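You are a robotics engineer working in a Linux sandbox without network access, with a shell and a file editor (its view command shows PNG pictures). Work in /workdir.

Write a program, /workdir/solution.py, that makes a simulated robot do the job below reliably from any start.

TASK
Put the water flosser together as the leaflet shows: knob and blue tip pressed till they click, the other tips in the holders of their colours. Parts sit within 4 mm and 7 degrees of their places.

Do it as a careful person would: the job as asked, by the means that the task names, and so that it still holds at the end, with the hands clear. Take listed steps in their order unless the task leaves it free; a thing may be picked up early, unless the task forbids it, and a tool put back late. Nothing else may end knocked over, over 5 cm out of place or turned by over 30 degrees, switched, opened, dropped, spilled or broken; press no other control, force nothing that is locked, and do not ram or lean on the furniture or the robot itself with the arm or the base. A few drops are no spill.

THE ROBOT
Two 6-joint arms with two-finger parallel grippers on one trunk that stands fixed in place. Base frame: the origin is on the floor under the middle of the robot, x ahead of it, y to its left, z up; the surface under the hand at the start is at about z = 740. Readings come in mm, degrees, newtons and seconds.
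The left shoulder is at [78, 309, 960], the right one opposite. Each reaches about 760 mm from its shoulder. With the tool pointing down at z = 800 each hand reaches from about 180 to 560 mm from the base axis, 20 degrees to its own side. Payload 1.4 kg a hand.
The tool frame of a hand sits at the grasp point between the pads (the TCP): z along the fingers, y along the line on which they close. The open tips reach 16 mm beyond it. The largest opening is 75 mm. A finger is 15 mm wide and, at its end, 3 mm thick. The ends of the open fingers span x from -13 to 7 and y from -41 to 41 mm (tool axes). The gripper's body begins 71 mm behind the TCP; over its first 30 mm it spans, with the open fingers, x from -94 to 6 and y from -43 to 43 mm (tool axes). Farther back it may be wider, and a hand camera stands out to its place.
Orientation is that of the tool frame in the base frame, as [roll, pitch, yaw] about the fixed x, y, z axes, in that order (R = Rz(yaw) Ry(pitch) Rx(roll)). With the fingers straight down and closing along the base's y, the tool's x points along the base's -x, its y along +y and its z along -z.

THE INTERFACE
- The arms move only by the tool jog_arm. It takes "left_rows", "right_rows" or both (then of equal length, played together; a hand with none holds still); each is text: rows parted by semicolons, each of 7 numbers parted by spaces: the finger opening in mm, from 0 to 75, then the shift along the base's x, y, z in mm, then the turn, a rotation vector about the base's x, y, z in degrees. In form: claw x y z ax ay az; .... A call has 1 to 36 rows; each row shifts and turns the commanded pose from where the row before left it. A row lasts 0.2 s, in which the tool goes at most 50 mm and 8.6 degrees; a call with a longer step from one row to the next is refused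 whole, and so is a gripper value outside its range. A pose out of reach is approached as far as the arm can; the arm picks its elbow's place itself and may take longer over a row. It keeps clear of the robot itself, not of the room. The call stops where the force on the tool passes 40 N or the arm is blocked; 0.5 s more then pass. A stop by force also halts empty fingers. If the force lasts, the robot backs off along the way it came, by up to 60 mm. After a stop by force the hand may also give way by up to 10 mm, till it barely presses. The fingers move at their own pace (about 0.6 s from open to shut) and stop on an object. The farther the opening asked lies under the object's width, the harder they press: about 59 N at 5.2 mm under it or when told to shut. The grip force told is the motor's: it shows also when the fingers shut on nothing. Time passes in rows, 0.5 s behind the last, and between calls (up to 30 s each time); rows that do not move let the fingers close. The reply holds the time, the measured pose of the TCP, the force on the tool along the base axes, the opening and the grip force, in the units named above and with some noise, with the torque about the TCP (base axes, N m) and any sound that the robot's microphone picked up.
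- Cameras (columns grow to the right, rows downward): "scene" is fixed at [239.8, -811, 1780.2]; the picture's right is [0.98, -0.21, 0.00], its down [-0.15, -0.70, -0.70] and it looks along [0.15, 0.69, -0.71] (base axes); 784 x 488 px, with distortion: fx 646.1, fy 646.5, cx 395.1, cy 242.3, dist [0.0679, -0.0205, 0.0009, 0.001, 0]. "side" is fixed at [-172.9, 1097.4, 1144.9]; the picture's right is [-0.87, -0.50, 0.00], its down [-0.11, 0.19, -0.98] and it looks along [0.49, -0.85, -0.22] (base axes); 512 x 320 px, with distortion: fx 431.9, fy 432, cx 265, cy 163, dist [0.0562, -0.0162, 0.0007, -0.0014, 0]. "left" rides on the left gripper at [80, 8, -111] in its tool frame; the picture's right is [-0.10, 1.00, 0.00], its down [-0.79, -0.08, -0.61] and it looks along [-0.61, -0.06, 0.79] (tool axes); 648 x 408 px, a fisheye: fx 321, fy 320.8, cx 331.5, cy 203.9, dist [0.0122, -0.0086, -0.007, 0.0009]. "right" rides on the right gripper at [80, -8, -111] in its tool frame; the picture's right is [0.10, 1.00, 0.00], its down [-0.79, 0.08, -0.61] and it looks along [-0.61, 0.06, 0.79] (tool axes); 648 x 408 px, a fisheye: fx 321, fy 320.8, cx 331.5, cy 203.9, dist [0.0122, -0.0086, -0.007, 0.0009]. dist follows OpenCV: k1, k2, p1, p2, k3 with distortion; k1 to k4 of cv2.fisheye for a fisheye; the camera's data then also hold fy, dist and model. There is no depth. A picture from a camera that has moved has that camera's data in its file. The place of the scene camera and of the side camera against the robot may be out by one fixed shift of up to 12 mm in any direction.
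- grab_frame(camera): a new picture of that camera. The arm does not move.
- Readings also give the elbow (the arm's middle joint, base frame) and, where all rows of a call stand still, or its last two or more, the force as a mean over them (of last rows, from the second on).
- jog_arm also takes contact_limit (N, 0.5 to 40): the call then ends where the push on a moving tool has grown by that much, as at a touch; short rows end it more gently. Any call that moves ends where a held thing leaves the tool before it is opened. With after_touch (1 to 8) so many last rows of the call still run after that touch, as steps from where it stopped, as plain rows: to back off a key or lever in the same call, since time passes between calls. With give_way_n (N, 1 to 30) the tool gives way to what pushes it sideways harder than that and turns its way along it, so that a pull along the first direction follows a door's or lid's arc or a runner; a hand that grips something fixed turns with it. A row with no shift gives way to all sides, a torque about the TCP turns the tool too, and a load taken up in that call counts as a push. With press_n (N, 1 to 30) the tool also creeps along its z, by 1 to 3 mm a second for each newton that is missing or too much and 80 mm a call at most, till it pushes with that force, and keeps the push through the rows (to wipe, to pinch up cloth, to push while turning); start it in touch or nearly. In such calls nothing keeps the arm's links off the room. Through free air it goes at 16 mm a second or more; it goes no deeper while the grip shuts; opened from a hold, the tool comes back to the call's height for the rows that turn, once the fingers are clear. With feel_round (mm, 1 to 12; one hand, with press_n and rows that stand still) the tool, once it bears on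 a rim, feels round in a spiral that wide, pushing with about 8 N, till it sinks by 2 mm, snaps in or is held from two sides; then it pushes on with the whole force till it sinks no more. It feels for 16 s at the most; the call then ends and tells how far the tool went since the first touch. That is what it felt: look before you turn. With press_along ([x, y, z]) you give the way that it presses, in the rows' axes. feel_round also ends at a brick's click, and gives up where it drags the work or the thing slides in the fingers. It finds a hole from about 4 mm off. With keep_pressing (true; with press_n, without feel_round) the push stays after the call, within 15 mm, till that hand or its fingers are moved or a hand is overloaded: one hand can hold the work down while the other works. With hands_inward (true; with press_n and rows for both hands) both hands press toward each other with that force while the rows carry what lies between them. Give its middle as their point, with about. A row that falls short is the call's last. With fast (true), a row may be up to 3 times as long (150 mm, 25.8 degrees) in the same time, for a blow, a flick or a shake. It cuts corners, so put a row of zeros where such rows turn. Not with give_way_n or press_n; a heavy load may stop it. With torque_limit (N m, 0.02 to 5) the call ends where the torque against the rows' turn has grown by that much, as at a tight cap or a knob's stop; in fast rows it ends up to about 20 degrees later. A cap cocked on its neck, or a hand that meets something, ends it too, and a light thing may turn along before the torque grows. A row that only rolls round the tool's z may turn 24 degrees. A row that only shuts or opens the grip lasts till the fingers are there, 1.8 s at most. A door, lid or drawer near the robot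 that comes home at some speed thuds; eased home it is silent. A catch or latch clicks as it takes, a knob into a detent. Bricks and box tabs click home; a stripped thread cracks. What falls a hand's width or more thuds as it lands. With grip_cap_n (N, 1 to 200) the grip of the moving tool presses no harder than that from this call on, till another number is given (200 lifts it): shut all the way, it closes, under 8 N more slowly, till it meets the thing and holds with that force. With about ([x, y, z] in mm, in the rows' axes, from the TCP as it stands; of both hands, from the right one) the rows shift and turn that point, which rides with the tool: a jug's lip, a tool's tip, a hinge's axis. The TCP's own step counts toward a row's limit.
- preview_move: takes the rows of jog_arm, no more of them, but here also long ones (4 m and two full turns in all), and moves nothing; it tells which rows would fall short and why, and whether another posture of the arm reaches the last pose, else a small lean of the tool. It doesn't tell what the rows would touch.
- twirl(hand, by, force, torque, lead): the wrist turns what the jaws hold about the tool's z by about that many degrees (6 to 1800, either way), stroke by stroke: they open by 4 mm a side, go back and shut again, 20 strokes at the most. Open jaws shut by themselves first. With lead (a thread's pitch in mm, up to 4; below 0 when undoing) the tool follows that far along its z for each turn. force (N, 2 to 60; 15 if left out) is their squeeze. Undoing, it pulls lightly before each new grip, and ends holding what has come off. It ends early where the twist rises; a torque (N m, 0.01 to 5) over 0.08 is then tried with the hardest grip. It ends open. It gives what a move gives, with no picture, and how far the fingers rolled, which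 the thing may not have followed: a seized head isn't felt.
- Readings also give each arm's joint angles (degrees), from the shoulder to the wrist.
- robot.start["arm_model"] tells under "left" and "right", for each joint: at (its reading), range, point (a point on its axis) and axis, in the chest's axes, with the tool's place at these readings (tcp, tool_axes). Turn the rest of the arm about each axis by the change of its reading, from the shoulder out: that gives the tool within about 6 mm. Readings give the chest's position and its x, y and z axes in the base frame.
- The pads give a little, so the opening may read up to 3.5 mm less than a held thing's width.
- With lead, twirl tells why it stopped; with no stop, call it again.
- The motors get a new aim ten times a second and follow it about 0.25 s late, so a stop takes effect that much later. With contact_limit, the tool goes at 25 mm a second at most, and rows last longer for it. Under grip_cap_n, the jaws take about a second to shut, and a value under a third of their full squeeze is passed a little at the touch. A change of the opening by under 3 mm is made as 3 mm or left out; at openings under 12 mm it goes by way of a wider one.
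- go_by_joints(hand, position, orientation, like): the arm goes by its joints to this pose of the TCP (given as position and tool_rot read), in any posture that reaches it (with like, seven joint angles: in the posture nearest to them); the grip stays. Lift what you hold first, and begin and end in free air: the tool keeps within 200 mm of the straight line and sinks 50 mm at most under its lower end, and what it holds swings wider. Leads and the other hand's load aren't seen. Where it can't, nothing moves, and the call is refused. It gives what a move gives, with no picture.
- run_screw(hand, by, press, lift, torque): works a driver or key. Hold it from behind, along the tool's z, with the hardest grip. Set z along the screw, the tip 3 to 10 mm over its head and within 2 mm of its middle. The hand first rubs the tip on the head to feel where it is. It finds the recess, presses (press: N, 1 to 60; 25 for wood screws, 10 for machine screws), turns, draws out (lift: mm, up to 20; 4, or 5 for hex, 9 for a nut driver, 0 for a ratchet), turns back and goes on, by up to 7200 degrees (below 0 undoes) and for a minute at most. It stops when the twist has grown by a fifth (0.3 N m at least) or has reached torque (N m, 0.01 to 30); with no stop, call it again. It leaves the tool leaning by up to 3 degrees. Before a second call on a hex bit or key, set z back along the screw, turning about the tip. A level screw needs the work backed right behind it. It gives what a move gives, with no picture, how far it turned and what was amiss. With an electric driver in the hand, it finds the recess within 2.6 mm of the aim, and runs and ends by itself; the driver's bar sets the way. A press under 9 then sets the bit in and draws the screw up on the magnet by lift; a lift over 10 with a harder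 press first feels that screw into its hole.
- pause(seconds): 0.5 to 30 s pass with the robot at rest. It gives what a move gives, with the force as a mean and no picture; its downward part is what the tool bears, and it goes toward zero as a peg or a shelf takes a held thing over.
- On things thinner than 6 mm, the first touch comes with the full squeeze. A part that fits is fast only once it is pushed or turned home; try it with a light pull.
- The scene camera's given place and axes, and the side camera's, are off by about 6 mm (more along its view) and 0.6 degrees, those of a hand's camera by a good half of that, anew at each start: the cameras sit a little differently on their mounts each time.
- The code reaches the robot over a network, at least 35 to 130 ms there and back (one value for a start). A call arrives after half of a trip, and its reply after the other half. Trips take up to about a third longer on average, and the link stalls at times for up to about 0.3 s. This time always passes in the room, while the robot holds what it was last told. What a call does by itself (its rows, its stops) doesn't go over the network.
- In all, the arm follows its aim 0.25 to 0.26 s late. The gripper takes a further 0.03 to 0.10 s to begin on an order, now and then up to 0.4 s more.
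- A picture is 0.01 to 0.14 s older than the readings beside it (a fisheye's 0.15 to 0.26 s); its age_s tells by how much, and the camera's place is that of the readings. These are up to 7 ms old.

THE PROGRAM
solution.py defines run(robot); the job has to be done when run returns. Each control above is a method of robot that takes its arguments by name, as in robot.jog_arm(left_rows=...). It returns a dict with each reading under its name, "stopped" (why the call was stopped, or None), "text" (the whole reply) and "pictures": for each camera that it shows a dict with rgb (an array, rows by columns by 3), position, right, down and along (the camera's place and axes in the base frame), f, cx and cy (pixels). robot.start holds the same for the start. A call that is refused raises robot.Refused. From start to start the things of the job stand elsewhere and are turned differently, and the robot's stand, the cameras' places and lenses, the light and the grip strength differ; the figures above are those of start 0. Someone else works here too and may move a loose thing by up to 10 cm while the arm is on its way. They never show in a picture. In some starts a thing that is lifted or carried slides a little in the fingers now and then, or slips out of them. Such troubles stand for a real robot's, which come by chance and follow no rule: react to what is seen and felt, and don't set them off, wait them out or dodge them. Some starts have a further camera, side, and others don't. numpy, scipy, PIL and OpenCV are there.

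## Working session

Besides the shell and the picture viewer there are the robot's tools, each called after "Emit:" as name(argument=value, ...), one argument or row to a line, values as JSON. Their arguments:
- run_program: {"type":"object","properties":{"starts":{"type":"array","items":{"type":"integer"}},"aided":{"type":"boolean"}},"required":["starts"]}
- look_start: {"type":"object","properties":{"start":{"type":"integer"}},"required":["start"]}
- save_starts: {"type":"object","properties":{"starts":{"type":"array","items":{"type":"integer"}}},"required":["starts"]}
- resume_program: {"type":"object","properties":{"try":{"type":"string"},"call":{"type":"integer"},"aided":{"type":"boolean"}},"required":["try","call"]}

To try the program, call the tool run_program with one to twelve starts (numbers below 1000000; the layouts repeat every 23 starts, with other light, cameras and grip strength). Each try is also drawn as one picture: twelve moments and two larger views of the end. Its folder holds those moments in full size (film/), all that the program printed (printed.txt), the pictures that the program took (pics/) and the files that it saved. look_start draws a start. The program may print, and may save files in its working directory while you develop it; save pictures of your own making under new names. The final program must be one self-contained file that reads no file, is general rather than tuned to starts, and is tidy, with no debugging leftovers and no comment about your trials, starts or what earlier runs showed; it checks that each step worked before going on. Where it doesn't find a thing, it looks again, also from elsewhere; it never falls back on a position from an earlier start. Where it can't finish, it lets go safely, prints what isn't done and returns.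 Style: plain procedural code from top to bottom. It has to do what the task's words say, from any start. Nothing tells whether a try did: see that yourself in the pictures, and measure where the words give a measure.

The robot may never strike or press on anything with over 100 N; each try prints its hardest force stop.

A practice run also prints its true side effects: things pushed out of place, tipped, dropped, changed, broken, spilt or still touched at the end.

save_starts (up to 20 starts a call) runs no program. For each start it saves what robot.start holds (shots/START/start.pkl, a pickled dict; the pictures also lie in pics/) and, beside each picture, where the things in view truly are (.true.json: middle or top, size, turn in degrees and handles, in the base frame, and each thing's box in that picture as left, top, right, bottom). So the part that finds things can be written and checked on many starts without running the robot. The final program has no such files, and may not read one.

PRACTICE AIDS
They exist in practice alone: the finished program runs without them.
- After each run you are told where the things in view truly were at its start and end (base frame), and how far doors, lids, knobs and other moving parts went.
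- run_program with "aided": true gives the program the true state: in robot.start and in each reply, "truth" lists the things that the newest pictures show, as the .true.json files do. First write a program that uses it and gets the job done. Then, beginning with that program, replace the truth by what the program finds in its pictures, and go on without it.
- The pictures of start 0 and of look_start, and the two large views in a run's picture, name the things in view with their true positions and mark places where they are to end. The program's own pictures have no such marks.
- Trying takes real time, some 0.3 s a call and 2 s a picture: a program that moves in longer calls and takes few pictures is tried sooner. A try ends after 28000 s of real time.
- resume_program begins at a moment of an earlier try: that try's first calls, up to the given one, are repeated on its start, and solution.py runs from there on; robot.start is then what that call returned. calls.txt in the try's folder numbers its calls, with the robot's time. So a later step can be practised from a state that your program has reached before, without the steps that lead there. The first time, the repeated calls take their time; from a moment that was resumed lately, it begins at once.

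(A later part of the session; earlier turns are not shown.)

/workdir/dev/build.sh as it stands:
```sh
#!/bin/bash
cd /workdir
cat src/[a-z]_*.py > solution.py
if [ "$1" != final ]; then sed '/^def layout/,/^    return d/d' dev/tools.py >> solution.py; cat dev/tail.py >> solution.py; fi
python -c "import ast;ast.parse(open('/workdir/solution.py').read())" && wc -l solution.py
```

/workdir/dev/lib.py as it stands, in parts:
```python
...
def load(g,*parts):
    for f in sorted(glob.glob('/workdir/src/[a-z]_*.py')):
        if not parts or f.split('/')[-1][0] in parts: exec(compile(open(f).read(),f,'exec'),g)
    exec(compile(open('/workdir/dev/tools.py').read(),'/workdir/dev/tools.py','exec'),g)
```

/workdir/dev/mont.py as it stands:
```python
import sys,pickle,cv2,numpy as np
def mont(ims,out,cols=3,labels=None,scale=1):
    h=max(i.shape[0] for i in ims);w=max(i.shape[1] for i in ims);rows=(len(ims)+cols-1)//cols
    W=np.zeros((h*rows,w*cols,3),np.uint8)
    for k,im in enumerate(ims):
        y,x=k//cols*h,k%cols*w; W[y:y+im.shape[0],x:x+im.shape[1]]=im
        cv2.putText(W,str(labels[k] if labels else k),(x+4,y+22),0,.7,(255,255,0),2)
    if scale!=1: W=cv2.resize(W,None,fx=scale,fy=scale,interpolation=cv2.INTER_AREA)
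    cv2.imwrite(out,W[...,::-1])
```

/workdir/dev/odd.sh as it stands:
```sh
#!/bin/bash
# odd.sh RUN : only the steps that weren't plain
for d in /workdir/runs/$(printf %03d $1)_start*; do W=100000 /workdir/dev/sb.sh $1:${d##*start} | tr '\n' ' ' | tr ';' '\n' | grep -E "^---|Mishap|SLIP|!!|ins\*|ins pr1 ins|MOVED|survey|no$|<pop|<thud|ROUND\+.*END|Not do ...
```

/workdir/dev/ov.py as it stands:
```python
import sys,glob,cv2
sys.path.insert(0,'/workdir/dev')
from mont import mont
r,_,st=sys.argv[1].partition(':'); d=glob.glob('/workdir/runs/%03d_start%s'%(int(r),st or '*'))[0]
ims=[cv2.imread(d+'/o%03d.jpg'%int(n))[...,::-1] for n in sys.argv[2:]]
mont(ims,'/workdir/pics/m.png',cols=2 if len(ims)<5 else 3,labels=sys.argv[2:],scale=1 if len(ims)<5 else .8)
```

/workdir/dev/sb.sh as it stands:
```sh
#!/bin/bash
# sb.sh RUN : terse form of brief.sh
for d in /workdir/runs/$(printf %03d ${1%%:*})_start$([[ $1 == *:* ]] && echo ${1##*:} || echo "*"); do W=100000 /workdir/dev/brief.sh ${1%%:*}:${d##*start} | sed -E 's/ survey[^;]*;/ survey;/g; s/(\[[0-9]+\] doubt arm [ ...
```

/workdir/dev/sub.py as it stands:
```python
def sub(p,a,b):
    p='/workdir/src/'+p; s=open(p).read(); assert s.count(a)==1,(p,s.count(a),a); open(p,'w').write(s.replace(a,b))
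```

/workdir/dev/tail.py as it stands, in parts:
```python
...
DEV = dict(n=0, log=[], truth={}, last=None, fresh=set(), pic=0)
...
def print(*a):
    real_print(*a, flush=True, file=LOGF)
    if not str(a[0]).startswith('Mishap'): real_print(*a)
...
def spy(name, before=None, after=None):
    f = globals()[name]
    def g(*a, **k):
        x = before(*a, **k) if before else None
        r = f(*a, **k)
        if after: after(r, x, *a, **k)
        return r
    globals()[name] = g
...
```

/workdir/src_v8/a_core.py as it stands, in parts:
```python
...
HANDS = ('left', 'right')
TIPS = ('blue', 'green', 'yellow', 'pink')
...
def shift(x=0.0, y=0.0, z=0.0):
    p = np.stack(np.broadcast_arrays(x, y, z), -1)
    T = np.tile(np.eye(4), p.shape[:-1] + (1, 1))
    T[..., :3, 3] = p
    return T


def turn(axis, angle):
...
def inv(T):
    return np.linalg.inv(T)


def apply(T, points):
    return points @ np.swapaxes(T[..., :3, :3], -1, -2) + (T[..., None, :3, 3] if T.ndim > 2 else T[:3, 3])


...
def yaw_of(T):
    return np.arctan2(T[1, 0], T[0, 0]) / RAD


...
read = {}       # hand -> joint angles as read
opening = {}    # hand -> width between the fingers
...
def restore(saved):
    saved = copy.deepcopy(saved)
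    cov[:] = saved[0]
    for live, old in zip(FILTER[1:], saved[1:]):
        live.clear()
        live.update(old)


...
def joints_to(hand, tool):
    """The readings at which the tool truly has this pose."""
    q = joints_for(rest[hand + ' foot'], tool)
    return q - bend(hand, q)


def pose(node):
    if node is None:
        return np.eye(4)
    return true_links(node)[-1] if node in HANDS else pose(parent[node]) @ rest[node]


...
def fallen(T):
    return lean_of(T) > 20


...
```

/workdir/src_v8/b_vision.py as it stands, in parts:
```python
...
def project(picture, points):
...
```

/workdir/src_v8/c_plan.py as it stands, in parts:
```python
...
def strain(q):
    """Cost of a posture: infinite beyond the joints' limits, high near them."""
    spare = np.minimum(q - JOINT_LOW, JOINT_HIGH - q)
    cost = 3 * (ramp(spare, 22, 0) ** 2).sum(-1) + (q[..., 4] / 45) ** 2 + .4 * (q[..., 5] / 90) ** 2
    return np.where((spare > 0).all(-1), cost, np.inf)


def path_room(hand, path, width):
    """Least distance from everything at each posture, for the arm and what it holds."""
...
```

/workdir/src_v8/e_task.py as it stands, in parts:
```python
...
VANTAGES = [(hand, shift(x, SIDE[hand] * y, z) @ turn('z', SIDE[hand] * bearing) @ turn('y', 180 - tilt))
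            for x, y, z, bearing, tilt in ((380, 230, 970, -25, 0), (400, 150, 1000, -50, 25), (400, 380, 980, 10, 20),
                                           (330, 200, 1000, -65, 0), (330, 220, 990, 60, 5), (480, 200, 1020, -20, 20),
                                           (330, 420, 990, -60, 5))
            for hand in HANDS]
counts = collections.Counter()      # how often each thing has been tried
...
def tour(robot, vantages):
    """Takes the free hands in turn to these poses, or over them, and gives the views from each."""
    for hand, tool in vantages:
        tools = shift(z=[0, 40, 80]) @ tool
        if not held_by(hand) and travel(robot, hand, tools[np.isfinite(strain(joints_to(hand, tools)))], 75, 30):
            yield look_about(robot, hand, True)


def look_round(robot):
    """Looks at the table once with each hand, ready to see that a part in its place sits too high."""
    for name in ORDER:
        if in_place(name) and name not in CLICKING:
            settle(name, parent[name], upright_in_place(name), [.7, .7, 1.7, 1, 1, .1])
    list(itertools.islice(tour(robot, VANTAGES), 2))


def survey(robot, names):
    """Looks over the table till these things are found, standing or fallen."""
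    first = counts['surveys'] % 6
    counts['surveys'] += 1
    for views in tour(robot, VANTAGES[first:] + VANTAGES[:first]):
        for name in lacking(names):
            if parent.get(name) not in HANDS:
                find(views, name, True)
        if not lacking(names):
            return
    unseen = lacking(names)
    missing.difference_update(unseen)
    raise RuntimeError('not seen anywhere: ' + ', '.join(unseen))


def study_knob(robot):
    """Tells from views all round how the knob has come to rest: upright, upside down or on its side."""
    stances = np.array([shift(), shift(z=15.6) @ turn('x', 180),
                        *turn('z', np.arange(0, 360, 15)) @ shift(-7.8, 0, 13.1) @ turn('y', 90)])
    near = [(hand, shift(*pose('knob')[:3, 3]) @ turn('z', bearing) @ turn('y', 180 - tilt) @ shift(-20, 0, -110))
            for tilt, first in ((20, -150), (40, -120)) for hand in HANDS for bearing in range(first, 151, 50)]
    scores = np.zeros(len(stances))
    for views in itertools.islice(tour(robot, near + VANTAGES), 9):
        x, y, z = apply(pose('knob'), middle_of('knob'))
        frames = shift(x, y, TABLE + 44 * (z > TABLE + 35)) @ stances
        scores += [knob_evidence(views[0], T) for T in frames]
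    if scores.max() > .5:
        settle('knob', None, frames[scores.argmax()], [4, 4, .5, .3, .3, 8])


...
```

```bash
cd /workdir && for s in 190 192 197; do echo == $s; awk '/survey/{exit} {print}' runs/037_start$s/log.txt | grep -E "look|search" | cut -c1-120 | awk '/search/{ if ($4=="True" || ++c[$3]<=2) print; next} {print}' | head -48; done
```

```text
== 190
[0] search base True (array([535. ,  81.7, 740. ]), 0) 
[0] search block True (array([343.3, 237.9, 740. ]), 0) 
[0] search leaflet True (array([690.2,  96.6, 740.1]), 31) 
[0] search tank True (array([ 452.5, -193.1,  740. ]), 0) 
[0] search wand True (array([382.3,  -6.4, 740. ]), 0) 
[0] search lid True (array([ 549.4, -122.3,  740. ]), 0) 
[0] search knob True (array([360. , -86.1, 740. ]), 0) 
[0] search blue False None 
[0] search green True (array([348.7, 215.8, 746.3]), 0) 
[0] search yellow False None 
[0] search pink True (array([360.6, 173.6, 746.3]), 1) 
[3] look left bas:0.9 blo:1.0 lea:0.3 tan:0.9 wan:0.7 kno:1.0 gre:0.8 pin:0.8
[4] look scene bas:0.9 blo:0.7 lea:1.0 tan:0.9 wan:0.6 lid:1.0 kno:1.0 gre:0.6 pin:0.9
[4] search blue True (array([338.4, 261.5, 746.3]), 1) 
[4] search yellow False None 
[7] look right blo:0.9 lea:0.3 tan:0.9 wan:0.7 lid:0.9 kno:0.9 blu:0.9 gre:1.0 pin:1.0
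[8] look scene bas:0.9 blo:0.8 lea:1.0 tan:0.9 wan:0.6 lid:1.0 kno:1.0 blu:-0.1 gre:0.6 pin:0.8
[11] look left bas:0.9 blo:1.0 lea:0.3 tan:0.9 wan:0.7 kno:1.0 blu:0.8 gre:0.9 pin:0.9
[12] look scene bas:0.9 blo:0.7 lea:1.0 tan:0.8 wan:0.5 lid:1.0 kno:1.0 blu:-0.1 gre:0.7 pin:0.9
[15] look right bas:0.3 blo:0.9 lea:0.2 tan:0.9 wan:0.7 lid:1.0 kno:0.9 blu:0.9 gre:1.0 pin:1.0
[16] look scene bas:0.9 blo:0.8 lea:1.0 tan:1.0 wan:0.6 lid:1.0 kno:1.0 blu:-0.1 gre:-0.1 pin:0.8
[19] look left bas:0.9 lea:0.7 tan:1.0 wan:0.8 lid:1.0 kno:1.0
[20] look scene bas:0.9 blo:0.7 lea:1.0 tan:0.9 wan:0.5 lid:1.0 kno:1.0 blu:-0.1 gre:0.6 pin:0.9
[23] look right bas:0.9 blo:0.9 lea:0.7 tan:0.4 wan:0.7 lid:1.0 kno:0.6 blu:0.9 gre:1.0 pin:1.0
[24] look scene bas:0.8 blo:0.8 lea:1.0 tan:0.9 wan:0.6 lid:1.0 kno:1.0 blu:-0.1 gre:-0.1 pin:0.9
[27] look left bas:0.8 lea:0.5 wan:0.2 lid:0.9
[28] look scene bas:0.8 blo:0.8 lea:1.0 tan:0.9 wan:0.6 lid:1.0 kno:1.0 blu:-0.1 gre:0.7 pin:0.9
[31] look right bas:0.6 lea:0.6 tan:0.9 lid:0.3 kno:0.7
[32] look scene bas:0.9 blo:0.8 lea:1.0 tan:1.0 wan:0.6 lid:1.0 kno:1.0 blu:-0.1 gre:0.7 pin:0.9
[35] look right bas:0.8 blo:0.6 lea:0.3 tan:0.9 wan:0.7 lid:1.0 kno:1.0 gre:0.5 pin:1.0
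[36] look scene bas:0.9 blo:0.8 lea:1.0 tan:0.9 wan:0.6 lid:1.0 kno:1.0 blu:-0.1 gre:0.6 pin:0.8
[39] look left bas:0.9 blo:0.8 lea:0.6 blu:0.9 gre:0.8 pin:0.8
[40] look scene bas:0.9 blo:0.8 lea:1.0 tan:0.9 wan:0.5 lid:1.0 kno:1.0 blu:-0.1 gre:0.7 pin:0.8
[40] search yellow True (array([322.4, 306.3, 746.3]), 1) 
== 192
[0] search base True (array([523.4,  14.9, 740. ]), 0) 
[0] search block True (array([357.3, 293.1, 740. ]), 0) 
[0] search leaflet True (array([721.6,  57.9, 740. ]), 30) 
[0] search tank True (array([ 338.7, -102.4,  740. ]), 0) 
[0] search wand True (array([441.2, 159.5, 740. ]), 0) 
[0] search lid True (array([ 429.6, -250. ,  740. ]), 0) 
[0] search knob True (array([307.3,  58.9, 740. ]), 0) 
[0] search blue False None 
[0] search green False None 
[0] search yellow False None 
[0] search pink True (array([383. , 235.5, 746.3]), 0) 
[3] look left bas:0.6 blo:0.8 lea:0.5 tan:0.9 wan:0.7 lid:0.9 kno:0.9 pin:0.8
[4] look scene bas:0.9 blo:1.0 lea:0.9 tan:0.8 wan:0.7 lid:1.0 kno:1.0 pin:1.0
[4] search blue False None 
[4] search green True (array([363.8, 275.6, 746.3]), 0) 
[4] search yellow False None 
[7] look right bas:0.5 blo:0.9 lea:0.3 tan:0.9 wan:0.6 lid:1.0 kno:0.9 gre:1.0 pin:0.9
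[8] look scene bas:0.9 blo:1.0 lea:0.9 wan:0.6 lid:1.0 kno:1.0 gre:-0.1 pin:0.9
[8] search blue True (array([345.3, 318. , 746.3]), 1) 
[11] look left bas:0.6 blo:0.8 lea:0.5 tan:0.8 wan:0.8 lid:1.0 kno:1.0 gre:0.8 pin:0.8
[12] look scene bas:0.9 blo:1.0 lea:0.9 tan:0.9 wan:0.7 lid:1.0 kno:1.0 blu:-0.1 gre:-0.1 pin:1.0
[15] look right bas:0.5 blo:0.9 lea:0.3 tan:0.9 wan:0.7 lid:1.0 kno:1.0 blu:0.9 gre:0.9 pin:1.0
[16] look scene bas:0.9 blo:1.0 lea:0.9 wan:0.6 lid:1.0 blu:-0.1 gre:-0.1 pin:0.9
[19] look left bas:0.9 lea:0.7 tan:0.9 wan:0.6 lid:0.8 kno:0.6
[20] look scene bas:0.9 blo:1.0 lea:0.9 tan:0.9 wan:0.7 lid:1.0 kno:1.0 blu:-0.1 gre:-0.1 pin:0.9
[23] look right bas:0.9 blo:0.8 lea:0.8 tan:0.5 wan:0.7 kno:0.9 blu:0.9 gre:1.0 pin:0.9
[24] look scene bas:0.9 blo:1.0 lea:0.9 tan:0.7 wan:0.7 lid:1.0 blu:-0.1 gre:-0.1 pin:0.9
[27] look left bas:0.8 lea:0.6 wan:0.7
[28] look scene bas:0.9 blo:1.0 lea:0.9 tan:0.9 wan:0.7 lid:1.0 kno:1.0 blu:-0.1 gre:-0.1 pin:1.0
[31] look right bas:0.9 lea:0.6 tan:0.2 lid:1.0
[32] look scene bas:0.9 blo:1.0 lea:0.9 tan:0.9 wan:0.7 lid:1.0 kno:1.0 blu:-0.1 gre:-0.1 pin:1.0
[35] look left bas:0.7 blo:0.6 lea:0.4 tan:0.9 wan:0.7 lid:0.9 kno:1.0 gre:-0.1 pin:0.8
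[36] look scene bas:0.9 blo:1.0 lea:0.9 tan:0.8 wan:0.7 lid:1.0 kno:1.0 blu:-0.1 gre:-0.1 pin:0.9
[36] search green True (array([366.1, 276.9, 746.3]), 2) 
[39] look right bas:0.8 blo:0.7 lea:0.5 tan:0.9 wan:0.7 lid:1.0 kno:0.9 gre:1.0 pin:1.0
[40] look scene bas:0.9 blo:1.0 lea:0.9 tan:0.9 wan:0.6 lid:1.0 kno:1.0 blu:-0.1 gre:-0.1 pin:0.9
[43] look left bas:0.8 blo:1.0 lea:0.7 wan:0.8 blu:0.9 gre:0.9 pin:0.8
[44] look scene bas:0.9 blo:1.0 lea:0.9 tan:0.9 wan:0.7 lid:1.0 kno:1.0 blu:-0.1 gre:-0.1 pin:0.9
[44] search yellow True (array([328.4, 359. , 746.3]), 1) 
== 197
[0] search base True (array([498.5, 102.3, 740. ]), 0) 
[0] search block True (array([352.8, 369.3, 740. ]), 0) 
[0] search leaflet True (array([605.8, -20.9, 740. ]), 30) 
[0] search tank True (array([ 496.2, -237.6,  740. ]), 0) 
[0] search wand True (array([620.1, 224.3, 740. ]), 0) 
[0] search lid True (array([ 334.1, -242.7,  740. ]), 0) 
[0] search knob True (array([371. , -64.6, 740. ]), 0) 
[0] search blue False None 
[0] search green False None 
[0] search yellow False None 
[0] search pink True (array([377.4, 307.5, 746.3]), 1) 
[3] look left bas:1.0 blo:0.7 lea:0.3 tan:1.0 wan:0.6 lid:1.0 kno:0.9 pin:0.8
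[4] look scene bas:0.8 blo:1.0 lea:1.0 tan:0.9 wan:0.7 lid:1.0 kno:1.0 pin:0.9
[4] search blue False None 
[4] search green True (array([356.8, 355.2, 746.3]), 0) 
[4] search yellow False None 
[7] look right blo:0.8 lea:0.3 tan:1.0 lid:1.0 kno:0.9 gre:1.0 pin:1.0
[8] look scene bas:0.8 blo:1.0 lea:1.0 tan:1.0 wan:0.7 lid:1.0 kno:1.0 gre:-0.1 pin:0.9
[8] search blue True (array([340.2, 400.4, 746.3]), 1) 
[11] look left bas:0.9 blo:0.5 lea:0.3 tan:0.8 lid:1.0 kno:1.0 pin:0.8
[12] look scene bas:0.8 blo:1.0 lea:1.0 tan:1.0 wan:0.7 lid:1.0 kno:1.0 blu:-0.1 gre:-0.1 pin:0.9
[15] look right bas:0.4 blo:0.8 lea:0.2 tan:0.9 lid:1.0 kno:0.9 blu:1.0 gre:1.0 pin:0.9
[16] look scene bas:0.8 blo:1.0 lea:1.0 tan:1.0 wan:0.7 lid:1.0 blu:-0.1 gre:-0.1 pin:0.9
[19] look left bas:0.9 lea:0.7 tan:0.8 wan:0.9 lid:0.9 kno:0.9
[20] look scene bas:0.8 blo:1.0 lea:1.0 tan:0.8 wan:0.7 lid:1.0 kno:1.0 blu:-0.1 gre:-0.1 pin:0.9
[23] look right bas:0.8 blo:0.8 lea:0.7 tan:0.3 wan:0.7 kno:1.0 blu:0.9 gre:0.9 pin:0.9
[24] look scene bas:0.8 blo:1.0 lea:1.0 tan:1.0 wan:0.7 lid:1.0 kno:1.0 blu:-0.1 gre:-0.1 pin:0.9
[27] look left bas:0.9 lea:0.5 wan:0.8
[28] look scene bas:0.8 blo:1.0 lea:1.0 tan:1.0 wan:0.7 lid:1.0 kno:1.0 blu:-0.1 gre:-0.1 pin:0.9
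[31] look right bas:0.3 lea:0.4 tan:0.9 kno:0.9
[32] look scene bas:0.8 blo:1.0 lea:1.0 tan:0.9 wan:0.7 lid:1.0 kno:1.0 blu:-0.1 gre:-0.1 pin:0.9
[35] look left bas:0.9 lea:0.5 tan:0.9 wan:0.9 lid:0.8 kno:1.0
[36] look scene bas:0.8 blo:1.0 lea:1.0 tan:0.8 wan:0.7 lid:1.0 kno:1.0 blu:-0.1 gre:-0.1 pin:0.8
[39] look right bas:0.9 blo:0.5 lea:0.5 tan:1.0 lid:1.0 kno:1.0 pin:1.0
[40] look scene bas:0.8 blo:1.0 lea:1.0 tan:1.0 wan:0.7 lid:1.0 kno:1.0 blu:-0.1 gre:-0.1 pin:0.9
[43] look left bas:0.9 blo:0.9 lea:0.5 wan:0.8 blu:0.9 gre:0.9 pin:0.8
[44] look scene bas:0.8 blo:1.0 lea:1.0 tan:0.9 wan:0.7 lid:1.0 kno:1.0 blu:-0.1 gre:-0.1 pin:0.9
[47] look right bas:0.2 lea:0.6 tan:0.9 lid:1.0
[48] look scene bas:0.8 blo:1.0 lea:1.0 tan:1.0 wan:0.7 lid:1.0 kno:1.0 blu:-0.1 gre:-0.1 pin:0.9
[51] look left bas:0.9 lea:0.8 tan:1.0 wan:0.8 lid:0.9 kno:1.0
[52] look scene bas:0.8 blo:1.0 lea:1.0 tan:0.9 wan:0.7 lid:1.0 kno:1.0 blu:-0.1 gre:-0.1 pin:0.9
[55] look right bas:0.9 blo:0.5 lea:0.7 tan:0.4 wan:0.7 pin:0.9
[56] look scene bas:0.8 lea:1.0 tan:1.0 wan:0.7 lid:1.0 kno:1.0
[59] look left bas:0.8 blo:1.0 lea:0.4 tan:1.0 blu:0.9 gre:0.9 pin:0.8
[60] look scene bas:0.8 blo:1.0 lea:1.0 tan:1.0 wan:0.7 lid:1.0 kno:1.0 blu:-0.1 gre:-0.1 pin:0.9
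[60] search yellow True (array([320.3, 437.8, 746.3]), 1) 
```

```bash
cd /workdir && python dev/ov.py 37:197 3 7 15 23 43 59
```

```text
(no output)
```

View /workdir/pics/m.png

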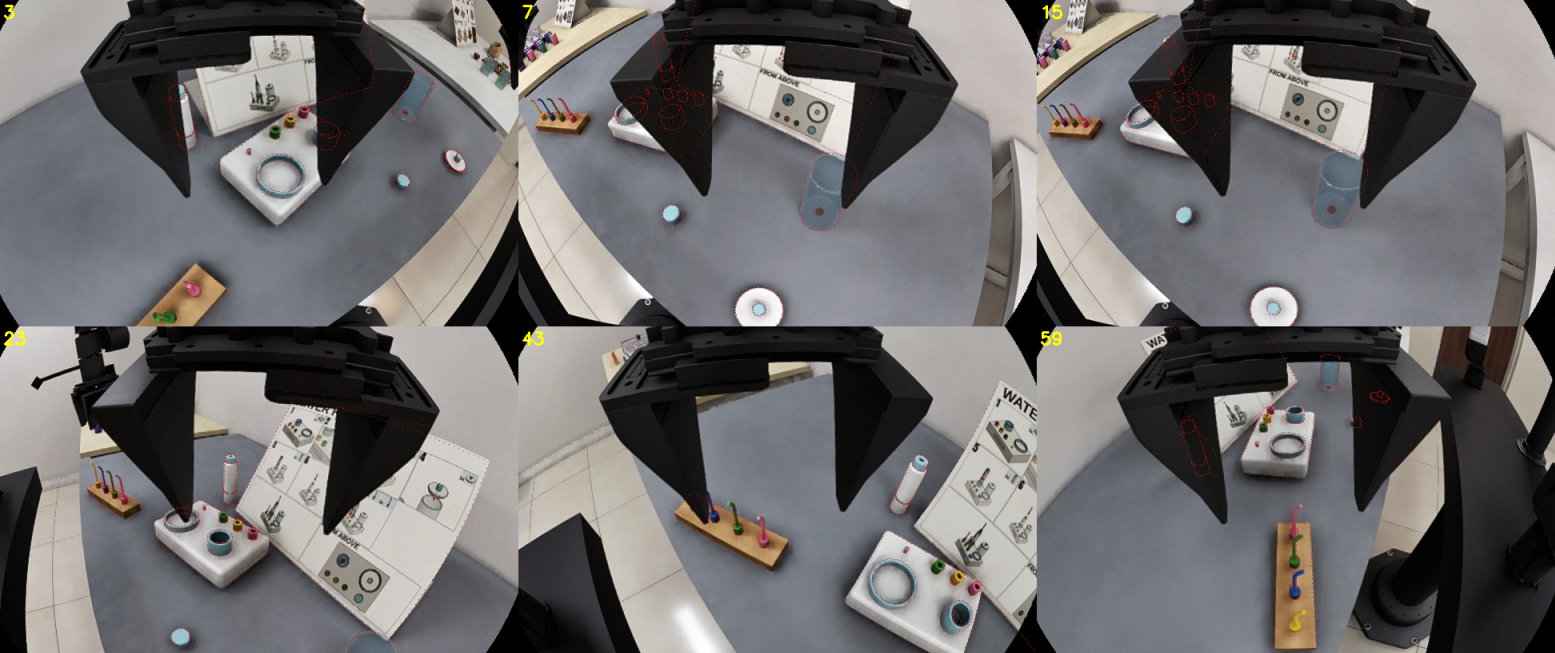

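```bash
cd /workdir/dev && python - <<'E'
from sub import sub
sub('e_task.py', '''def look_round(robot):''', '''def around(name, offset):
    """Hands and poses on all sides of the thing, which point at it but for this offset of the tool."""
    return [(hand, shift(*pose(name)[:3, 3]) @ turn('z', bearing) @ turn('y', 180 - tilt) @ offset)
            for tilt, first in ((20, -150), (40, -120)) for hand in HANDS for bearing in range(first, 151, 50)]


def look_round(robot):''')
sub('e_task.py', '''    """Looks over the table till these things are found, standing or fallen."""
    first = counts['surveys'] % 6
    counts['surveys'] += 1
    for views in tour(robot, VANTAGES[first:] + VANTAGES[:first]):
''', '''    """Looks over the table till these things are found, standing or fallen; for a tip not yet seen, at the block."""
    first = counts['surveys'] % 6
    counts['surveys'] += 1
    near = around('block', shift(z=-220)) if 'block' in rest and set(names) & set(TIPS) - set(rest) else []
    far = VANTAGES[first:] + VANTAGES[:first]
    for views in itertools.chain(itertools.islice(tour(robot, near), 3), tour(robot, far)):
''')
sub('e_task.py', '''    near = [(hand, shift(*pose('knob')[:3, 3]) @ turn('z', bearing) @ turn('y', 180 - tilt) @ shift(-20, 0, -110))
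            for tilt, first in ((20, -150), (40, -120)) for hand in HANDS for bearing in range(first, 151, 50)]
    scores = np.zeros(len(stances))
    for views in itertools.islice(tour(robot, near + VANTAGES), 9):
''', '''    scores = np.zeros(len(stances))
    for views in itertools.islice(tour(robot, around('knob', shift(-20, 0, -110)) + VANTAGES), 9):
''')
E
cd .. && dev/build.sh && awk 'length>120' src/*.py; cd dev && cat > t_around.py <<'E'
from lib import *
load(globals())
for d in sorted(glob.glob('/workdir/runs/03[67]_*')):
    log,states,ev=pickle.load(open(d+'/log.pkl','rb')); s=[x for x in states if x[0]<=8][-1][2]
    restore(s[0]); read.update(s[1]); opening.update(s[2]); out=[]
    for hand,tool in around('block',shift(z=-220)):
        tools=shift(z=[0,40,80])@tool; tools=tools[np.isfinite(strain(joints_to(hand,tools)))]
        ok=[q for q in joints_to(hand,tools) if path_room(hand,q[None],75)[0]>30] if len(tools) else []
        if ok:
            read[hand]=ok[0]; p=apply(pose('block'),np.array([[x,0,z] for x in (-67,-22,22,67) for z in (30,70)]))
            px=project(log[0][2]['pictures'][hand],apply(inv(pose(hand+' camera')),p))
            out.append('%s%d room %.0f rows %d-%d cols %d-%d'%(hand[0],yaw_of(tool),path_room(hand,ok[0][None],75)[0],px[:,1].min(),px[:,1].max(),px[:,0].min(),px[:,0].max()))
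    print(d[-3:],len(out),' | '.join(out[:3]))
E
python t_around.py
```

```text
2120 solution.py
178 6 l130 room 54 rows 47-152 cols 276-388 | l180 room 54 rows 84-122 cols 249-400 | l-130 room 54 rows 38-156 cols 277-363
179 5 l130 room 55 rows 27-157 cols 310-369 | l180 room 55 rows 67-130 cols 267-410 | l-130 room 55 rows 56-138 cols 265-393
180 5 l130 room 54 rows 56-143 cols 277-406 | l180 room 54 rows 72-130 cols 260-404 | l-130 room 54 rows 30-158 cols 302-361
181 7 l80 room 57 rows 25-164 cols 327-340 | l130 room 57 rows 46-152 cols 287-397 | l180 room 57 rows 86-120 cols 259-409
182 6 l130 room 58 rows 37-158 cols 298-380 | l180 room 58 rows 81-125 cols 259-409 | l-130 room 58 rows 50-149 cols 269-383
183 5 l130 room 60 rows 49-150 cols 282-399 | l180 room 60 rows 81-123 cols 256-407 | l-130 room 60 rows 36-157 cols 288-368
184 6 l130 room 58 rows 63-137 cols 267-409 | l180 room 58 rows 62-136 cols 259-398 | l-130 room 58 rows 24-161 cols 312-349
185 7 l130 room 59 rows 28-159 cols 305-372 | l180 room 59 rows 70-130 cols 262-410 | l-130 room 59 rows 53-142 cols 263-390
186 6 l130 room 60 rows 26-161 cols 322-353 | l180 room 60 rows 59-141 cols 274-407 | l-130 room 60 rows 69-132 cols 261-401
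187 6 l130 room 50 rows 55-144 cols 274-408 | l180 room 50 rows 71-131 cols 257-405 | l-130 room 50 rows 28-160 cols 302-359
188 7 l80 room 52 rows 26-162 cols 328-351 | l130 room 52 rows 56-144 cols 280-408 | l180 room 52 rows 73-130 cols 263-406
189 6 l130 room 56 rows 43-155 cols 291-389 | l180 room 56 rows 88-119 cols 258-408 | l-130 room 56 rows 45-153 cols 278-376
187 6 l130 room 51 rows 56-144 cols 274-408 | l180 room 51 rows 71-131 cols 257-404 | l-130 room 51 rows 28-160 cols 302-359
190 6 l80 room 53 rows 39-157 cols 290-370 | l130 room 53 rows 31-162 cols 315-365 | l180 room 53 rows 68-138 cols 270-410
191 6 l130 room 57 rows 43-157 cols 289-387 | l180 room 57 rows 89-121 cols 256-407 | l-130 room 57 rows 46-154 cols 275-376
192 4 l130 room 60 rows 20-159 cols 320-349 | l180 room 60 rows 54-139 cols 271-405 | l-130 room 60 rows 65-129 cols 255-400
193 6 l130 room 54 rows 53-144 cols 278-410 | l180 room 54 rows 71-128 cols 260-408 | l-130 room 54 rows 27-158 cols 302-364
194 6 l130 room 54 rows 43-150 cols 283-388 | l180 room 54 rows 85-116 cols 254-402 | l-130 room 54 rows 39-151 cols 279-368
195 5 l130 room 60 rows 29-154 cols 300-386 | l180 room 60 rows 75-120 cols 261-415 | l-130 room 60 rows 42-144 cols 272-387
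196 6 l130 room 59 rows 69-131 cols 262-407 | l180 room 59 rows 56-141 cols 260-390 | l-130 room 59 rows 23-161 cols 320-339
197 6 l130 room 59 rows 24-163 cols 319-349 | l180 room 59 rows 58-142 cols 270-405 | l-130 room 59 rows 68-133 cols 255-399
198 7 l80 room 59 rows 30-163 cols 310-347 | l130 room 59 rows 41-157 cols 292-383 | l180 room 59 rows 86-123 cols 257-407
199 5 l130 room 57 rows 20-157 cols 318-359 | l180 room 57 rows 57-134 cols 270-409 | l-130 room 57 rows 59-130 cols 260-399
200 7 l130 room 54 rows 62-149 cols 272-397 | l180 room 54 rows 80-134 cols 254-397 | l-130 room 54 rows 38-163 cols 294-355
```

Emit:
run_program(
  starts=[201,202,203,204,205,206,207,208,210,213,215,220],
)

```text
start 201: the program ran to its end; ended at 582 s after 377 calls; force stops 0; side effects: none; picture: runs/038_start201/film.png
truly, at the start (base frame, mm): flosser base middle [591.0, 93.0, 774.0], turned -93.0 degrees; flosser tank middle [755.0, 154.0, 792.0], turned 112.0 degrees; flosser tank lid middle [518.0, -167.0, 752.0], turned -53.0 degrees; flosser wand middle [571.0, 235.0, 799.0], turned -87.0 degrees; pink flosser tip middle [471.0, 257.0, 792.0], turned -102.0 degrees; yellow flosser tip middle [500.0, 389.0, 792.0], turned -102.0 degrees; green flosser tip middle [480.0, 301.0, 792.0], turned -102.0 degrees; pressure knob middle [484.0, -3.0, 748.0], turned -74.0 degrees; blue flosser tip middle [490.0, 345.0, 792.0], turned -102.0 degrees; tip block middle [487.0, 323.0, 750.0], turned -102.0 degrees
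truly, at the end (base frame, mm): flosser base middle [539.0, 87.0, 774.0], turned -55.0 degrees; flosser tank middle [588.0, 56.0, 836.0], turned 109.0 degrees; flosser tank lid middle [587.0, 56.0, 894.0], turned -32.0 degrees; flosser wand middle [527.0, 142.0, 843.0], turned -93.0 degrees; pink flosser tip middle [466.0, 124.0, 831.0], turned -121.0 degrees; yellow flosser tip middle [487.0, 95.0, 831.0], turned -127.0 degrees; green flosser tip middle [506.0, 65.0, 831.0], turned -91.0 degrees; pressure knob middle [540.0, 20.0, 792.0], turned -76.0 degrees; blue flosser tip middle [525.0, 143.0, 935.0], turned -115.0 degrees; tip block middle [486.0, 324.0, 750.0], turned -103.0 degrees
The flosser is put together.

start 202: the program ran to its end; ended at 561 s after 399 calls; force stops 0; side effects: none; picture: runs/038_start202/film.png
truly, at the start (base frame, mm): flosser base middle [510.0, 74.0, 774.0], turned 178.0 degrees; flosser tank middle [626.0, -266.0, 792.0], turned 58.0 degrees; flosser tank lid middle [579.0, -99.0, 752.0], turned -85.0 degrees; flosser wand middle [664.0, 32.0, 799.0], turned -161.0 degrees; pink flosser tip middle [542.0, 251.0, 792.0], turned -78.0 degrees; yellow flosser tip middle [513.0, 382.0, 792.0], turned -78.0 degrees; green flosser tip middle [532.0, 295.0, 792.0], turned -78.0 degrees; pressure knob middle [385.0, -114.0, 748.0], turned -123.0 degrees; blue flosser tip middle [522.0, 338.0, 792.0], turned -78.0 degrees; tip block middle [529.0, 317.0, 750.0], turned -78.0 degrees
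truly, at the end (base frame, mm): flosser base middle [460.0, 56.0, 774.0], turned -80.0 degrees; flosser tank middle [490.0, 8.0, 836.0], turned 92.0 degrees; flosser tank lid middle [490.0, 8.0, 894.0], turned -74.0 degrees; flosser wand middle [473.0, 111.0, 843.0], turned -150.0 degrees; pink flosser tip middle [409.0, 121.0, 831.0], turned -111.0 degrees; yellow flosser tip middle [416.0, 86.0, 831.0], turned -134.0 degrees; green flosser tip middle [421.0, 50.0, 831.0], turned -115.0 degrees; pressure knob middle [432.0, -5.0, 792.0], turned -120.0 degrees; blue flosser tip middle [471.0, 111.0, 935.0], turned -107.0 degrees; tip block middle [530.0, 317.0, 750.0], turned -78.0 degrees
The flosser is put together.

start 203: the program ran to its end; ended at 594 s after 407 calls; force stops 0; side effects: none; picture: runs/038_start203/film.png
truly, at the start (base frame, mm): flosser base middle [616.0, 0.0, 774.0], turned 115.0 degrees; flosser tank middle [457.0, -35.0, 792.0], turned -120.0 degrees; flosser tank lid middle [383.0, 105.0, 752.0], turned -160.0 degrees; flosser wand middle [431.0, 491.0, 799.0], turned -149.0 degrees; pink flosser tip middle [417.0, 237.0, 792.0], turned -113.0 degrees; yellow flosser tip middle [469.0, 361.0, 792.0], turned -113.0 degrees; green flosser tip middle [434.0, 278.0, 792.0], turned -113.0 degrees; pressure knob middle [546.0, 253.0, 748.0], turned -121.0 degrees; blue flosser tip middle [452.0, 319.0, 792.0], turned -113.0 degrees; tip block middle [445.0, 298.0, 750.0], turned -113.0 degrees
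truly, at the end (base frame, mm): flosser base middle [540.0, 90.0, 774.0], turned -48.0 degrees; flosser tank middle [592.0, 65.0, 836.0], turned -127.0 degrees; flosser tank lid middle [591.0, 65.0, 894.0], turned -135.0 degrees; flosser wand middle [522.0, 143.0, 843.0], turned 164.0 degrees; pink flosser tip middle [463.0, 119.0, 831.0], turned -126.0 degrees; yellow flosser tip middle [487.0, 92.0, 831.0], turned -132.0 degrees; green flosser tip middle [510.0, 64.0, 831.0], turned -84.0 degrees; pressure knob middle [549.0, 23.0, 792.0], turned -162.0 degrees; blue flosser tip middle [520.0, 144.0, 935.0], turned -113.0 degrees; tip block middle [446.0, 298.0, 750.0], turned -113.0 degrees
The flosser is put together.

start 204: the program ran to its end; ended at 505 s after 368 calls; force stops 0; side effects: none; picture: runs/038_start204/film.png
truly, at the start (base frame, mm): flosser base middle [569.0, 129.0, 774.0], turned -91.0 degrees; flosser tank middle [532.0, -126.0, 792.0], turned -47.0 degrees; flosser tank lid middle [519.0, -241.0, 752.0], turned 72.0 degrees; flosser wand middle [387.0, 45.0, 799.0], turned -126.0 degrees; pink flosser tip middle [389.0, 135.0, 792.0], turned -99.0 degrees; yellow flosser tip middle [411.0, 269.0, 792.0], turned -99.0 degrees; green flosser tip middle [396.0, 180.0, 792.0], turned -99.0 degrees; pressure knob middle [385.0, -119.0, 748.0], turned -169.0 degrees; blue flosser tip middle [403.0, 224.0, 792.0], turned -99.0 degrees; tip block middle [401.0, 202.0, 750.0], turned -99.0 degrees
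truly, at the end (base frame, mm): flosser base middle [569.0, 129.0, 774.0], turned -91.0 degrees; flosser tank middle [591.0, 77.0, 836.0], turned -19.0 degrees; flosser tank lid middle [591.0, 78.0, 894.0], turned 94.0 degrees; flosser wand middle [592.0, 180.0, 843.0], turned -106.0 degrees; pink flosser tip middle [532.0, 203.0, 831.0], turned -148.0 degrees; yellow flosser tip middle [531.0, 167.0, 831.0], turned -152.0 degrees; green flosser tip middle [530.0, 130.0, 831.0], turned -110.0 degrees; pressure knob middle [530.0, 75.0, 792.0], turned -140.0 degrees; blue flosser tip middle [590.0, 180.0, 935.0], turned -99.0 degrees; tip block middle [403.0, 201.0, 750.0], turned -101.0 degrees
The flosser is put together.

start 205: the program ran to its end; ended at 551 s after 393 calls; force stops 0; side effects: none; picture: runs/038_start205/film.png
truly, at the start (base frame, mm): flosser base middle [558.0, 144.0, 774.0], turned 179.0 degrees; flosser tank middle [489.0, -23.0, 792.0], turned 178.0 degrees; flosser tank lid middle [341.0, 117.0, 752.0], turned 140.0 degrees; flosser wand middle [587.0, -60.0, 799.0], turned 131.0 degrees; pink flosser tip middle [436.0, 270.0, 792.0], turned -87.0 degrees; yellow flosser tip middle [429.0, 405.0, 792.0], turned -87.0 degrees; green flosser tip middle [433.0, 315.0, 792.0], turned -87.0 degrees; pressure knob middle [332.0, -77.0, 748.0], turned 33.0 degrees; blue flosser tip middle [431.0, 360.0, 792.0], turned -87.0 degrees; tip block middle [434.0, 337.0, 750.0], turned -87.0 degrees
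truly, at the end (base frame, mm): flosser base middle [547.0, 125.0, 774.0], turned -64.0 degrees; flosser tank middle [589.0, 88.0, 836.0], turned -170.0 degrees; flosser tank lid middle [588.0, 88.0, 894.0], turned 166.0 degrees; flosser wand middle [544.0, 181.0, 843.0], turned 163.0 degrees; pink flosser tip middle [480.0, 174.0, 831.0], turned -125.0 degrees; yellow flosser tip middle [496.0, 141.0, 831.0], turned -130.0 degrees; green flosser tip middle [511.0, 109.0, 831.0], turned -99.0 degrees; pressure knob middle [537.0, 59.0, 792.0], turned 64.0 degrees; blue flosser tip middle [542.0, 181.0, 935.0], turned -98.0 degrees; tip block middle [435.0, 337.0, 750.0], turned -87.0 degrees
The flosser is put together.

start 206: the program ran to its end; ended at 526 s after 360 calls; force stops 0; side effects: none; picture: runs/038_start206/film.png
truly, at the start (base frame, mm): flosser base middle [532.0, 123.0, 774.0], turned -166.0 degrees; flosser tank middle [592.0, -138.0, 792.0], turned -163.0 degrees; flosser tank lid middle [361.0, -59.0, 752.0], turned -110.0 degrees; flosser wand middle [428.0, 320.0, 799.0], turned -36.0 degrees; pink flosser tip middle [522.0, 286.0, 792.0], turned -104.0 degrees; yellow flosser tip middle [555.0, 417.0, 792.0], turned -104.0 degrees; green flosser tip middle [533.0, 330.0, 792.0], turned -104.0 degrees; pressure knob middle [447.0, -203.0, 748.0], turned -171.0 degrees; blue flosser tip middle [544.0, 373.0, 792.0], turned -104.0 degrees; tip block middle [541.0, 351.0, 750.0], turned -104.0 degrees
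truly, at the end (base frame, mm): flosser base middle [490.0, 73.0, 774.0], turned -85.0 degrees; flosser tank middle [517.0, 23.0, 836.0], turned -55.0 degrees; flosser tank lid middle [517.0, 24.0, 894.0], turned -92.0 degrees; flosser wand middle [507.0, 127.0, 843.0], turned -54.0 degrees; pink flosser tip middle [445.0, 143.0, 831.0], turned -133.0 degrees; yellow flosser tip middle [449.0, 108.0, 831.0], turned -163.0 degrees; green flosser tip middle [451.0, 71.0, 831.0], turned -121.0 degrees; pressure knob middle [457.0, 15.0, 792.0], turned -64.0 degrees; blue flosser tip middle [506.0, 128.0, 935.0], turned -115.0 degrees; tip block middle [539.0, 352.0, 750.0], turned -104.0 degrees
The flosser is put together.

start 207: the program ran to its end; ended at 490 s after 347 calls; force stops 0; side effects: none; picture: runs/038_start207/film.png
truly, at the start (base frame, mm): flosser base middle [337.0, 338.0, 774.0], turned 83.0 degrees; flosser tank middle [441.0, 100.0, 792.0], turned 16.0 degrees; flosser tank lid middle [470.0, -248.0, 752.0], turned -35.0 degrees; flosser wand middle [641.0, 210.0, 799.0], turned 132.0 degrees; pink flosser tip middle [465.0, 267.0, 792.0], turned -121.0 degrees; yellow flosser tip middle [535.0, 383.0, 792.0], turned -121.0 degrees; green flosser tip middle [489.0, 306.0, 792.0], turned -121.0 degrees; pressure knob middle [570.0, 151.0, 748.0], turned 141.0 degrees; blue flosser tip middle [512.0, 344.0, 792.0], turned -121.0 degrees; tip block middle [502.0, 324.0, 750.0], turned -121.0 degrees
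truly, at the end (base frame, mm): flosser base middle [333.0, 125.0, 774.0], turned 83.0 degrees; flosser tank middle [317.0, 179.0, 836.0], turned 61.0 degrees; flosser tank lid middle [317.0, 179.0, 894.0], turned 30.0 degrees; flosser wand middle [304.0, 76.0, 843.0], turned 106.0 degrees; pink flosser tip middle [361.0, 51.0, 831.0], turned -164.0 degrees; yellow flosser tip middle [366.0, 87.0, 831.0], turned 179.0 degrees; green flosser tip middle [369.0, 121.0, 831.0], turned -115.0 degrees; pressure knob middle [377.0, 175.0, 792.0], turned 164.0 degrees; blue flosser tip middle [303.0, 78.0, 935.0], turned -140.0 degrees; tip block middle [502.0, 323.0, 750.0], turned -122.0 degrees
The flosser is put together.

start 208: the program ran to its end; ended at 681 s after 428 calls; force stops 0; side effects: none; picture: runs/038_start208/film.png
truly, at the start (base frame, mm): flosser base middle [659.0, -39.0, 774.0], turned 89.0 degrees; flosser tank middle [438.0, -7.0, 792.0], turned 150.0 degrees; flosser tank lid middle [572.0, 136.0, 752.0], turned 51.0 degrees; flosser wand middle [664.0, 273.0, 799.0], turned 74.0 degrees; pink flosser tip middle [445.0, 330.0, 792.0], turned -80.0 degrees; yellow flosser tip middle [421.0, 463.0, 792.0], turned -80.0 degrees; green flosser tip middle [437.0, 375.0, 792.0], turned -80.0 degrees; pressure knob middle [600.0, 216.0, 748.0], turned 66.0 degrees; blue flosser tip middle [429.0, 419.0, 792.0], turned -80.0 degrees; tip block middle [435.0, 397.0, 750.0], turned -80.0 degrees
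truly, at the end (base frame, mm): flosser base middle [478.0, -22.0, 774.0], turned -60.0 degrees; flosser tank middle [523.0, -56.0, 836.0], turned 178.0 degrees; flosser tank lid middle [523.0, -57.0, 894.0], turned 33.0 degrees; flosser wand middle [471.0, 34.0, 843.0], turned 41.0 degrees; pink flosser tip middle [408.0, 23.0, 831.0], turned -144.0 degrees; yellow flosser tip middle [426.0, -8.0, 831.0], turned -138.0 degrees; green flosser tip middle [443.0, -40.0, 831.0], turned -126.0 degrees; pressure knob middle [473.0, -89.0, 792.0], turned 100.0 degrees; blue flosser tip middle [469.0, 35.0, 935.0], turned -131.0 degrees; tip block middle [435.0, 397.0, 750.0], turned -80.0 degrees
The flosser is put together.

start 210: the program ran to its end; ended at 675 s after 461 calls; force stops 1, the hardest at 40 N; side effects: none; picture: runs/038_start210/film.png
truly, at the start (base frame, mm): flosser base middle [480.0, 22.0, 774.0], turned 111.0 degrees; flosser tank middle [689.0, -225.0, 792.0], turned 134.0 degrees; flosser tank lid middle [402.0, -201.0, 752.0], turned 77.0 degrees; flosser wand middle [545.0, 166.0, 799.0], turned 82.0 degrees; pink flosser tip middle [412.0, 192.0, 792.0], turned -113.0 degrees; yellow flosser tip middle [465.0, 316.0, 792.0], turned -113.0 degrees; green flosser tip middle [430.0, 233.0, 792.0], turned -113.0 degrees; pressure knob middle [633.0, 0.0, 748.0], turned 80.0 degrees; blue flosser tip middle [448.0, 275.0, 792.0], turned -113.0 degrees; tip block middle [440.0, 253.0, 750.0], turned -113.0 degrees
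truly, at the end (base frame, mm): flosser base middle [482.0, -7.0, 774.0], turned -54.0 degrees; flosser tank middle [529.0, -36.0, 836.0], turned -118.0 degrees; flosser tank lid middle [528.0, -37.0, 894.0], turned 94.0 degrees; flosser wand middle [469.0, 48.0, 843.0], turned 62.0 degrees; pink flosser tip middle [407.0, 31.0, 831.0], turned -133.0 degrees; yellow flosser tip middle [428.0, 1.0, 831.0], turned -132.0 degrees; green flosser tip middle [449.0, -28.0, 831.0], turned -120.0 degrees; pressure knob middle [483.0, -74.0, 792.0], turned 135.0 degrees; blue flosser tip middle [467.0, 49.0, 935.0], turned -127.0 degrees; tip block middle [442.0, 252.0, 750.0], turned -113.0 degrees
The flosser is put together.

start 213: the program ran to its end; ended at 527 s after 347 calls; force stops 0; side effects: none; picture: runs/038_start213/film.png
truly, at the start (base frame, mm): flosser base middle [538.0, 86.0, 774.0], turned -58.0 degrees; flosser tank middle [459.0, -190.0, 792.0], turned -121.0 degrees; flosser tank lid middle [556.0, -119.0, 752.0], turned -5.0 degrees; flosser wand middle [387.0, -4.0, 799.0], turned 87.0 degrees; pink flosser tip middle [364.0, 174.0, 792.0], turned -73.0 degrees; yellow flosser tip middle [324.0, 303.0, 792.0], turned -73.0 degrees; green flosser tip middle [350.0, 217.0, 792.0], turned -73.0 degrees; pressure knob middle [365.0, -84.0, 748.0], turned -47.0 degrees; blue flosser tip middle [337.0, 260.0, 792.0], turned -73.0 degrees; tip block middle [346.0, 239.0, 750.0], turned -73.0 degrees
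truly, at the end (base frame, mm): flosser base middle [516.0, 165.0, 774.0], turned -74.0 degrees; flosser tank middle [552.0, 122.0, 836.0], turned -90.0 degrees; flosser tank lid middle [553.0, 122.0, 894.0], turned 24.0 degrees; flosser wand middle [522.0, 221.0, 843.0], turned 116.0 degrees; pink flosser tip middle [459.0, 225.0, 831.0], turned -176.0 degrees; yellow flosser tip middle [468.0, 190.0, 831.0], turned -151.0 degrees; green flosser tip middle [478.0, 155.0, 831.0], turned -113.0 degrees; pressure knob middle [495.0, 101.0, 792.0], turned -30.0 degrees; blue flosser tip middle [521.0, 220.0, 935.0], turned -97.0 degrees; tip block middle [347.0, 236.0, 750.0], turned -73.0 degrees
The flosser is put together.

start 215: the program ran to its end; ended at 522 s after 339 calls; force stops 0; side effects: none; picture: runs/038_start215/film.png
truly, at the start (base frame, mm): flosser base middle [520.0, 23.0, 774.0], turned -139.0 degrees; flosser tank middle [337.0, -91.0, 792.0], turned -14.0 degrees; flosser tank lid middle [427.0, -238.0, 752.0], turned 56.0 degrees; flosser wand middle [438.0, 171.0, 799.0], turned -158.0 degrees; pink flosser tip middle [379.0, 246.0, 792.0], turned -65.0 degrees; yellow flosser tip middle [323.0, 368.0, 792.0], turned -65.0 degrees; green flosser tip middle [361.0, 287.0, 792.0], turned -65.0 degrees; pressure knob middle [305.0, 71.0, 748.0], turned 139.0 degrees; blue flosser tip middle [342.0, 328.0, 792.0], turned -65.0 degrees; tip block middle [353.0, 308.0, 750.0], turned -65.0 degrees
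truly, at the end (base frame, mm): flosser base middle [513.0, 17.0, 774.0], turned -53.0 degrees; flosser tank middle [561.0, -13.0, 836.0], turned -32.0 degrees; flosser tank lid middle [561.0, -13.0, 894.0], turned 62.0 degrees; flosser wand middle [499.0, 72.0, 843.0], turned -170.0 degrees; pink flosser tip middle [438.0, 53.0, 831.0], turned -138.0 degrees; yellow flosser tip middle [460.0, 24.0, 831.0], turned -137.0 degrees; green flosser tip middle [480.0, -6.0, 831.0], turned -89.0 degrees; pressure knob middle [515.0, -50.0, 792.0], turned 99.0 degrees; blue flosser tip middle [498.0, 73.0, 935.0], turned -126.0 degrees; tip block middle [354.0, 307.0, 750.0], turned -66.0 degrees
The flosser is put together.

start 220: the program ran to its end; ended at 566 s after 374 calls; force stops 0; side effects: none; picture: runs/038_start220/film.png
truly, at the start (base frame, mm): flosser base middle [497.0, 94.0, 774.0], turned 105.0 degrees; flosser tank middle [495.0, -241.0, 792.0], turned 95.0 degrees; flosser tank lid middle [333.0, -244.0, 752.0], turned -33.0 degrees; flosser wand middle [621.0, 225.0, 799.0], turned 98.0 degrees; pink flosser tip middle [376.0, 303.0, 792.0], turned -66.0 degrees; yellow flosser tip middle [320.0, 427.0, 792.0], turned -66.0 degrees; green flosser tip middle [357.0, 344.0, 792.0], turned -66.0 degrees; pressure knob middle [370.0, -66.0, 748.0], turned 40.0 degrees; blue flosser tip middle [339.0, 386.0, 792.0], turned -66.0 degrees; tip block middle [350.0, 366.0, 750.0], turned -66.0 degrees
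truly, at the end (base frame, mm): flosser base middle [465.0, 101.0, 774.0], turned -11.0 degrees; flosser tank middle [521.0, 112.0, 836.0], turned 126.0 degrees; flosser tank lid middle [520.0, 112.0, 894.0], turned 27.0 degrees; flosser wand middle [417.0, 132.0, 843.0], turned 82.0 degrees; pink flosser tip middle [385.0, 78.0, 831.0], turned -101.0 degrees; yellow flosser tip middle [421.0, 71.0, 831.0], turned -101.0 degrees; green flosser tip middle [456.0, 63.0, 831.0], turned -80.0 degrees; pressure knob middle [511.0, 53.0, 792.0], turned 28.0 degrees; blue flosser tip middle [416.0, 133.0, 935.0], turned -113.0 degrees; tip block middle [351.0, 367.0, 750.0], turned -66.0 degrees
The flosser is put together.
```

```bash
cd /workdir && dev/odd.sh 38; grep -h "!!" runs/038_*/log.txt | grep -v "None" | cut -c1-200; cp -r src src_v9; dev/build.sh final; md5sum solution.py; grep -c "DEV\|spy(" solution.py
```

```text
#201 doubt [8] ROUND+ [12] survey; [71] tank L75/60: 3 Mishap: the tank was not where it had been doubt [82] search tank True (([737, 94, 738]), 1) MOVED 55 [82] survey;
#202 [8] ;
#203 [8] ;
#204 doubt [8] ; [43] tank L55/40: 1 [63] SLIP tank left [-1 2 -39] agree 74 160 ins OK;
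#205 [8] ; [79] tank L55/30: 1 [103] SLIP tank left [2 -0 -4] agree 68 128 ins OK; [164] wand L62/40: 1 [189] SLIP wand left [0 0 -6] agree 51 76 ins OK;
#206 doubt [8] ; [47] tank R55/30: 1 Mishap: the tank was not where it had been [57] search tank True (([647, -138, 740]), 2) MOVED 73 [57] survey;
#207 [8] ;
#208 [8] ; [44] base R50/40: 1 Mishap: the base was not where it had been doubt [57] search base True [57] survey;
#210 [8] ; [268] blue L42/30: 3 ins [311] !! jog_arm stopped in row 3 (left hand): the force on the tool passed its limit at 40 N ['heard: snap'] pr5 OK;
#213 [8] ROUND+ [12] survey;
#215 [8] ; [107] lid R14/40: 3 [124] SLIP lid right [-7 -6 2] agree 59 63 ins OK;
#220 doubt [8] ;
[311]   !! jog_arm stopped in row 3 (left hand): the force on the tool passed its limit at 40 N (the readings are from after the stop); the commanded pose is now the measured one ['heard: snap']
1988 solution.py
c680ac1fe98e4fbf1d4643d0fbcfa3b2  solution.py
0
```

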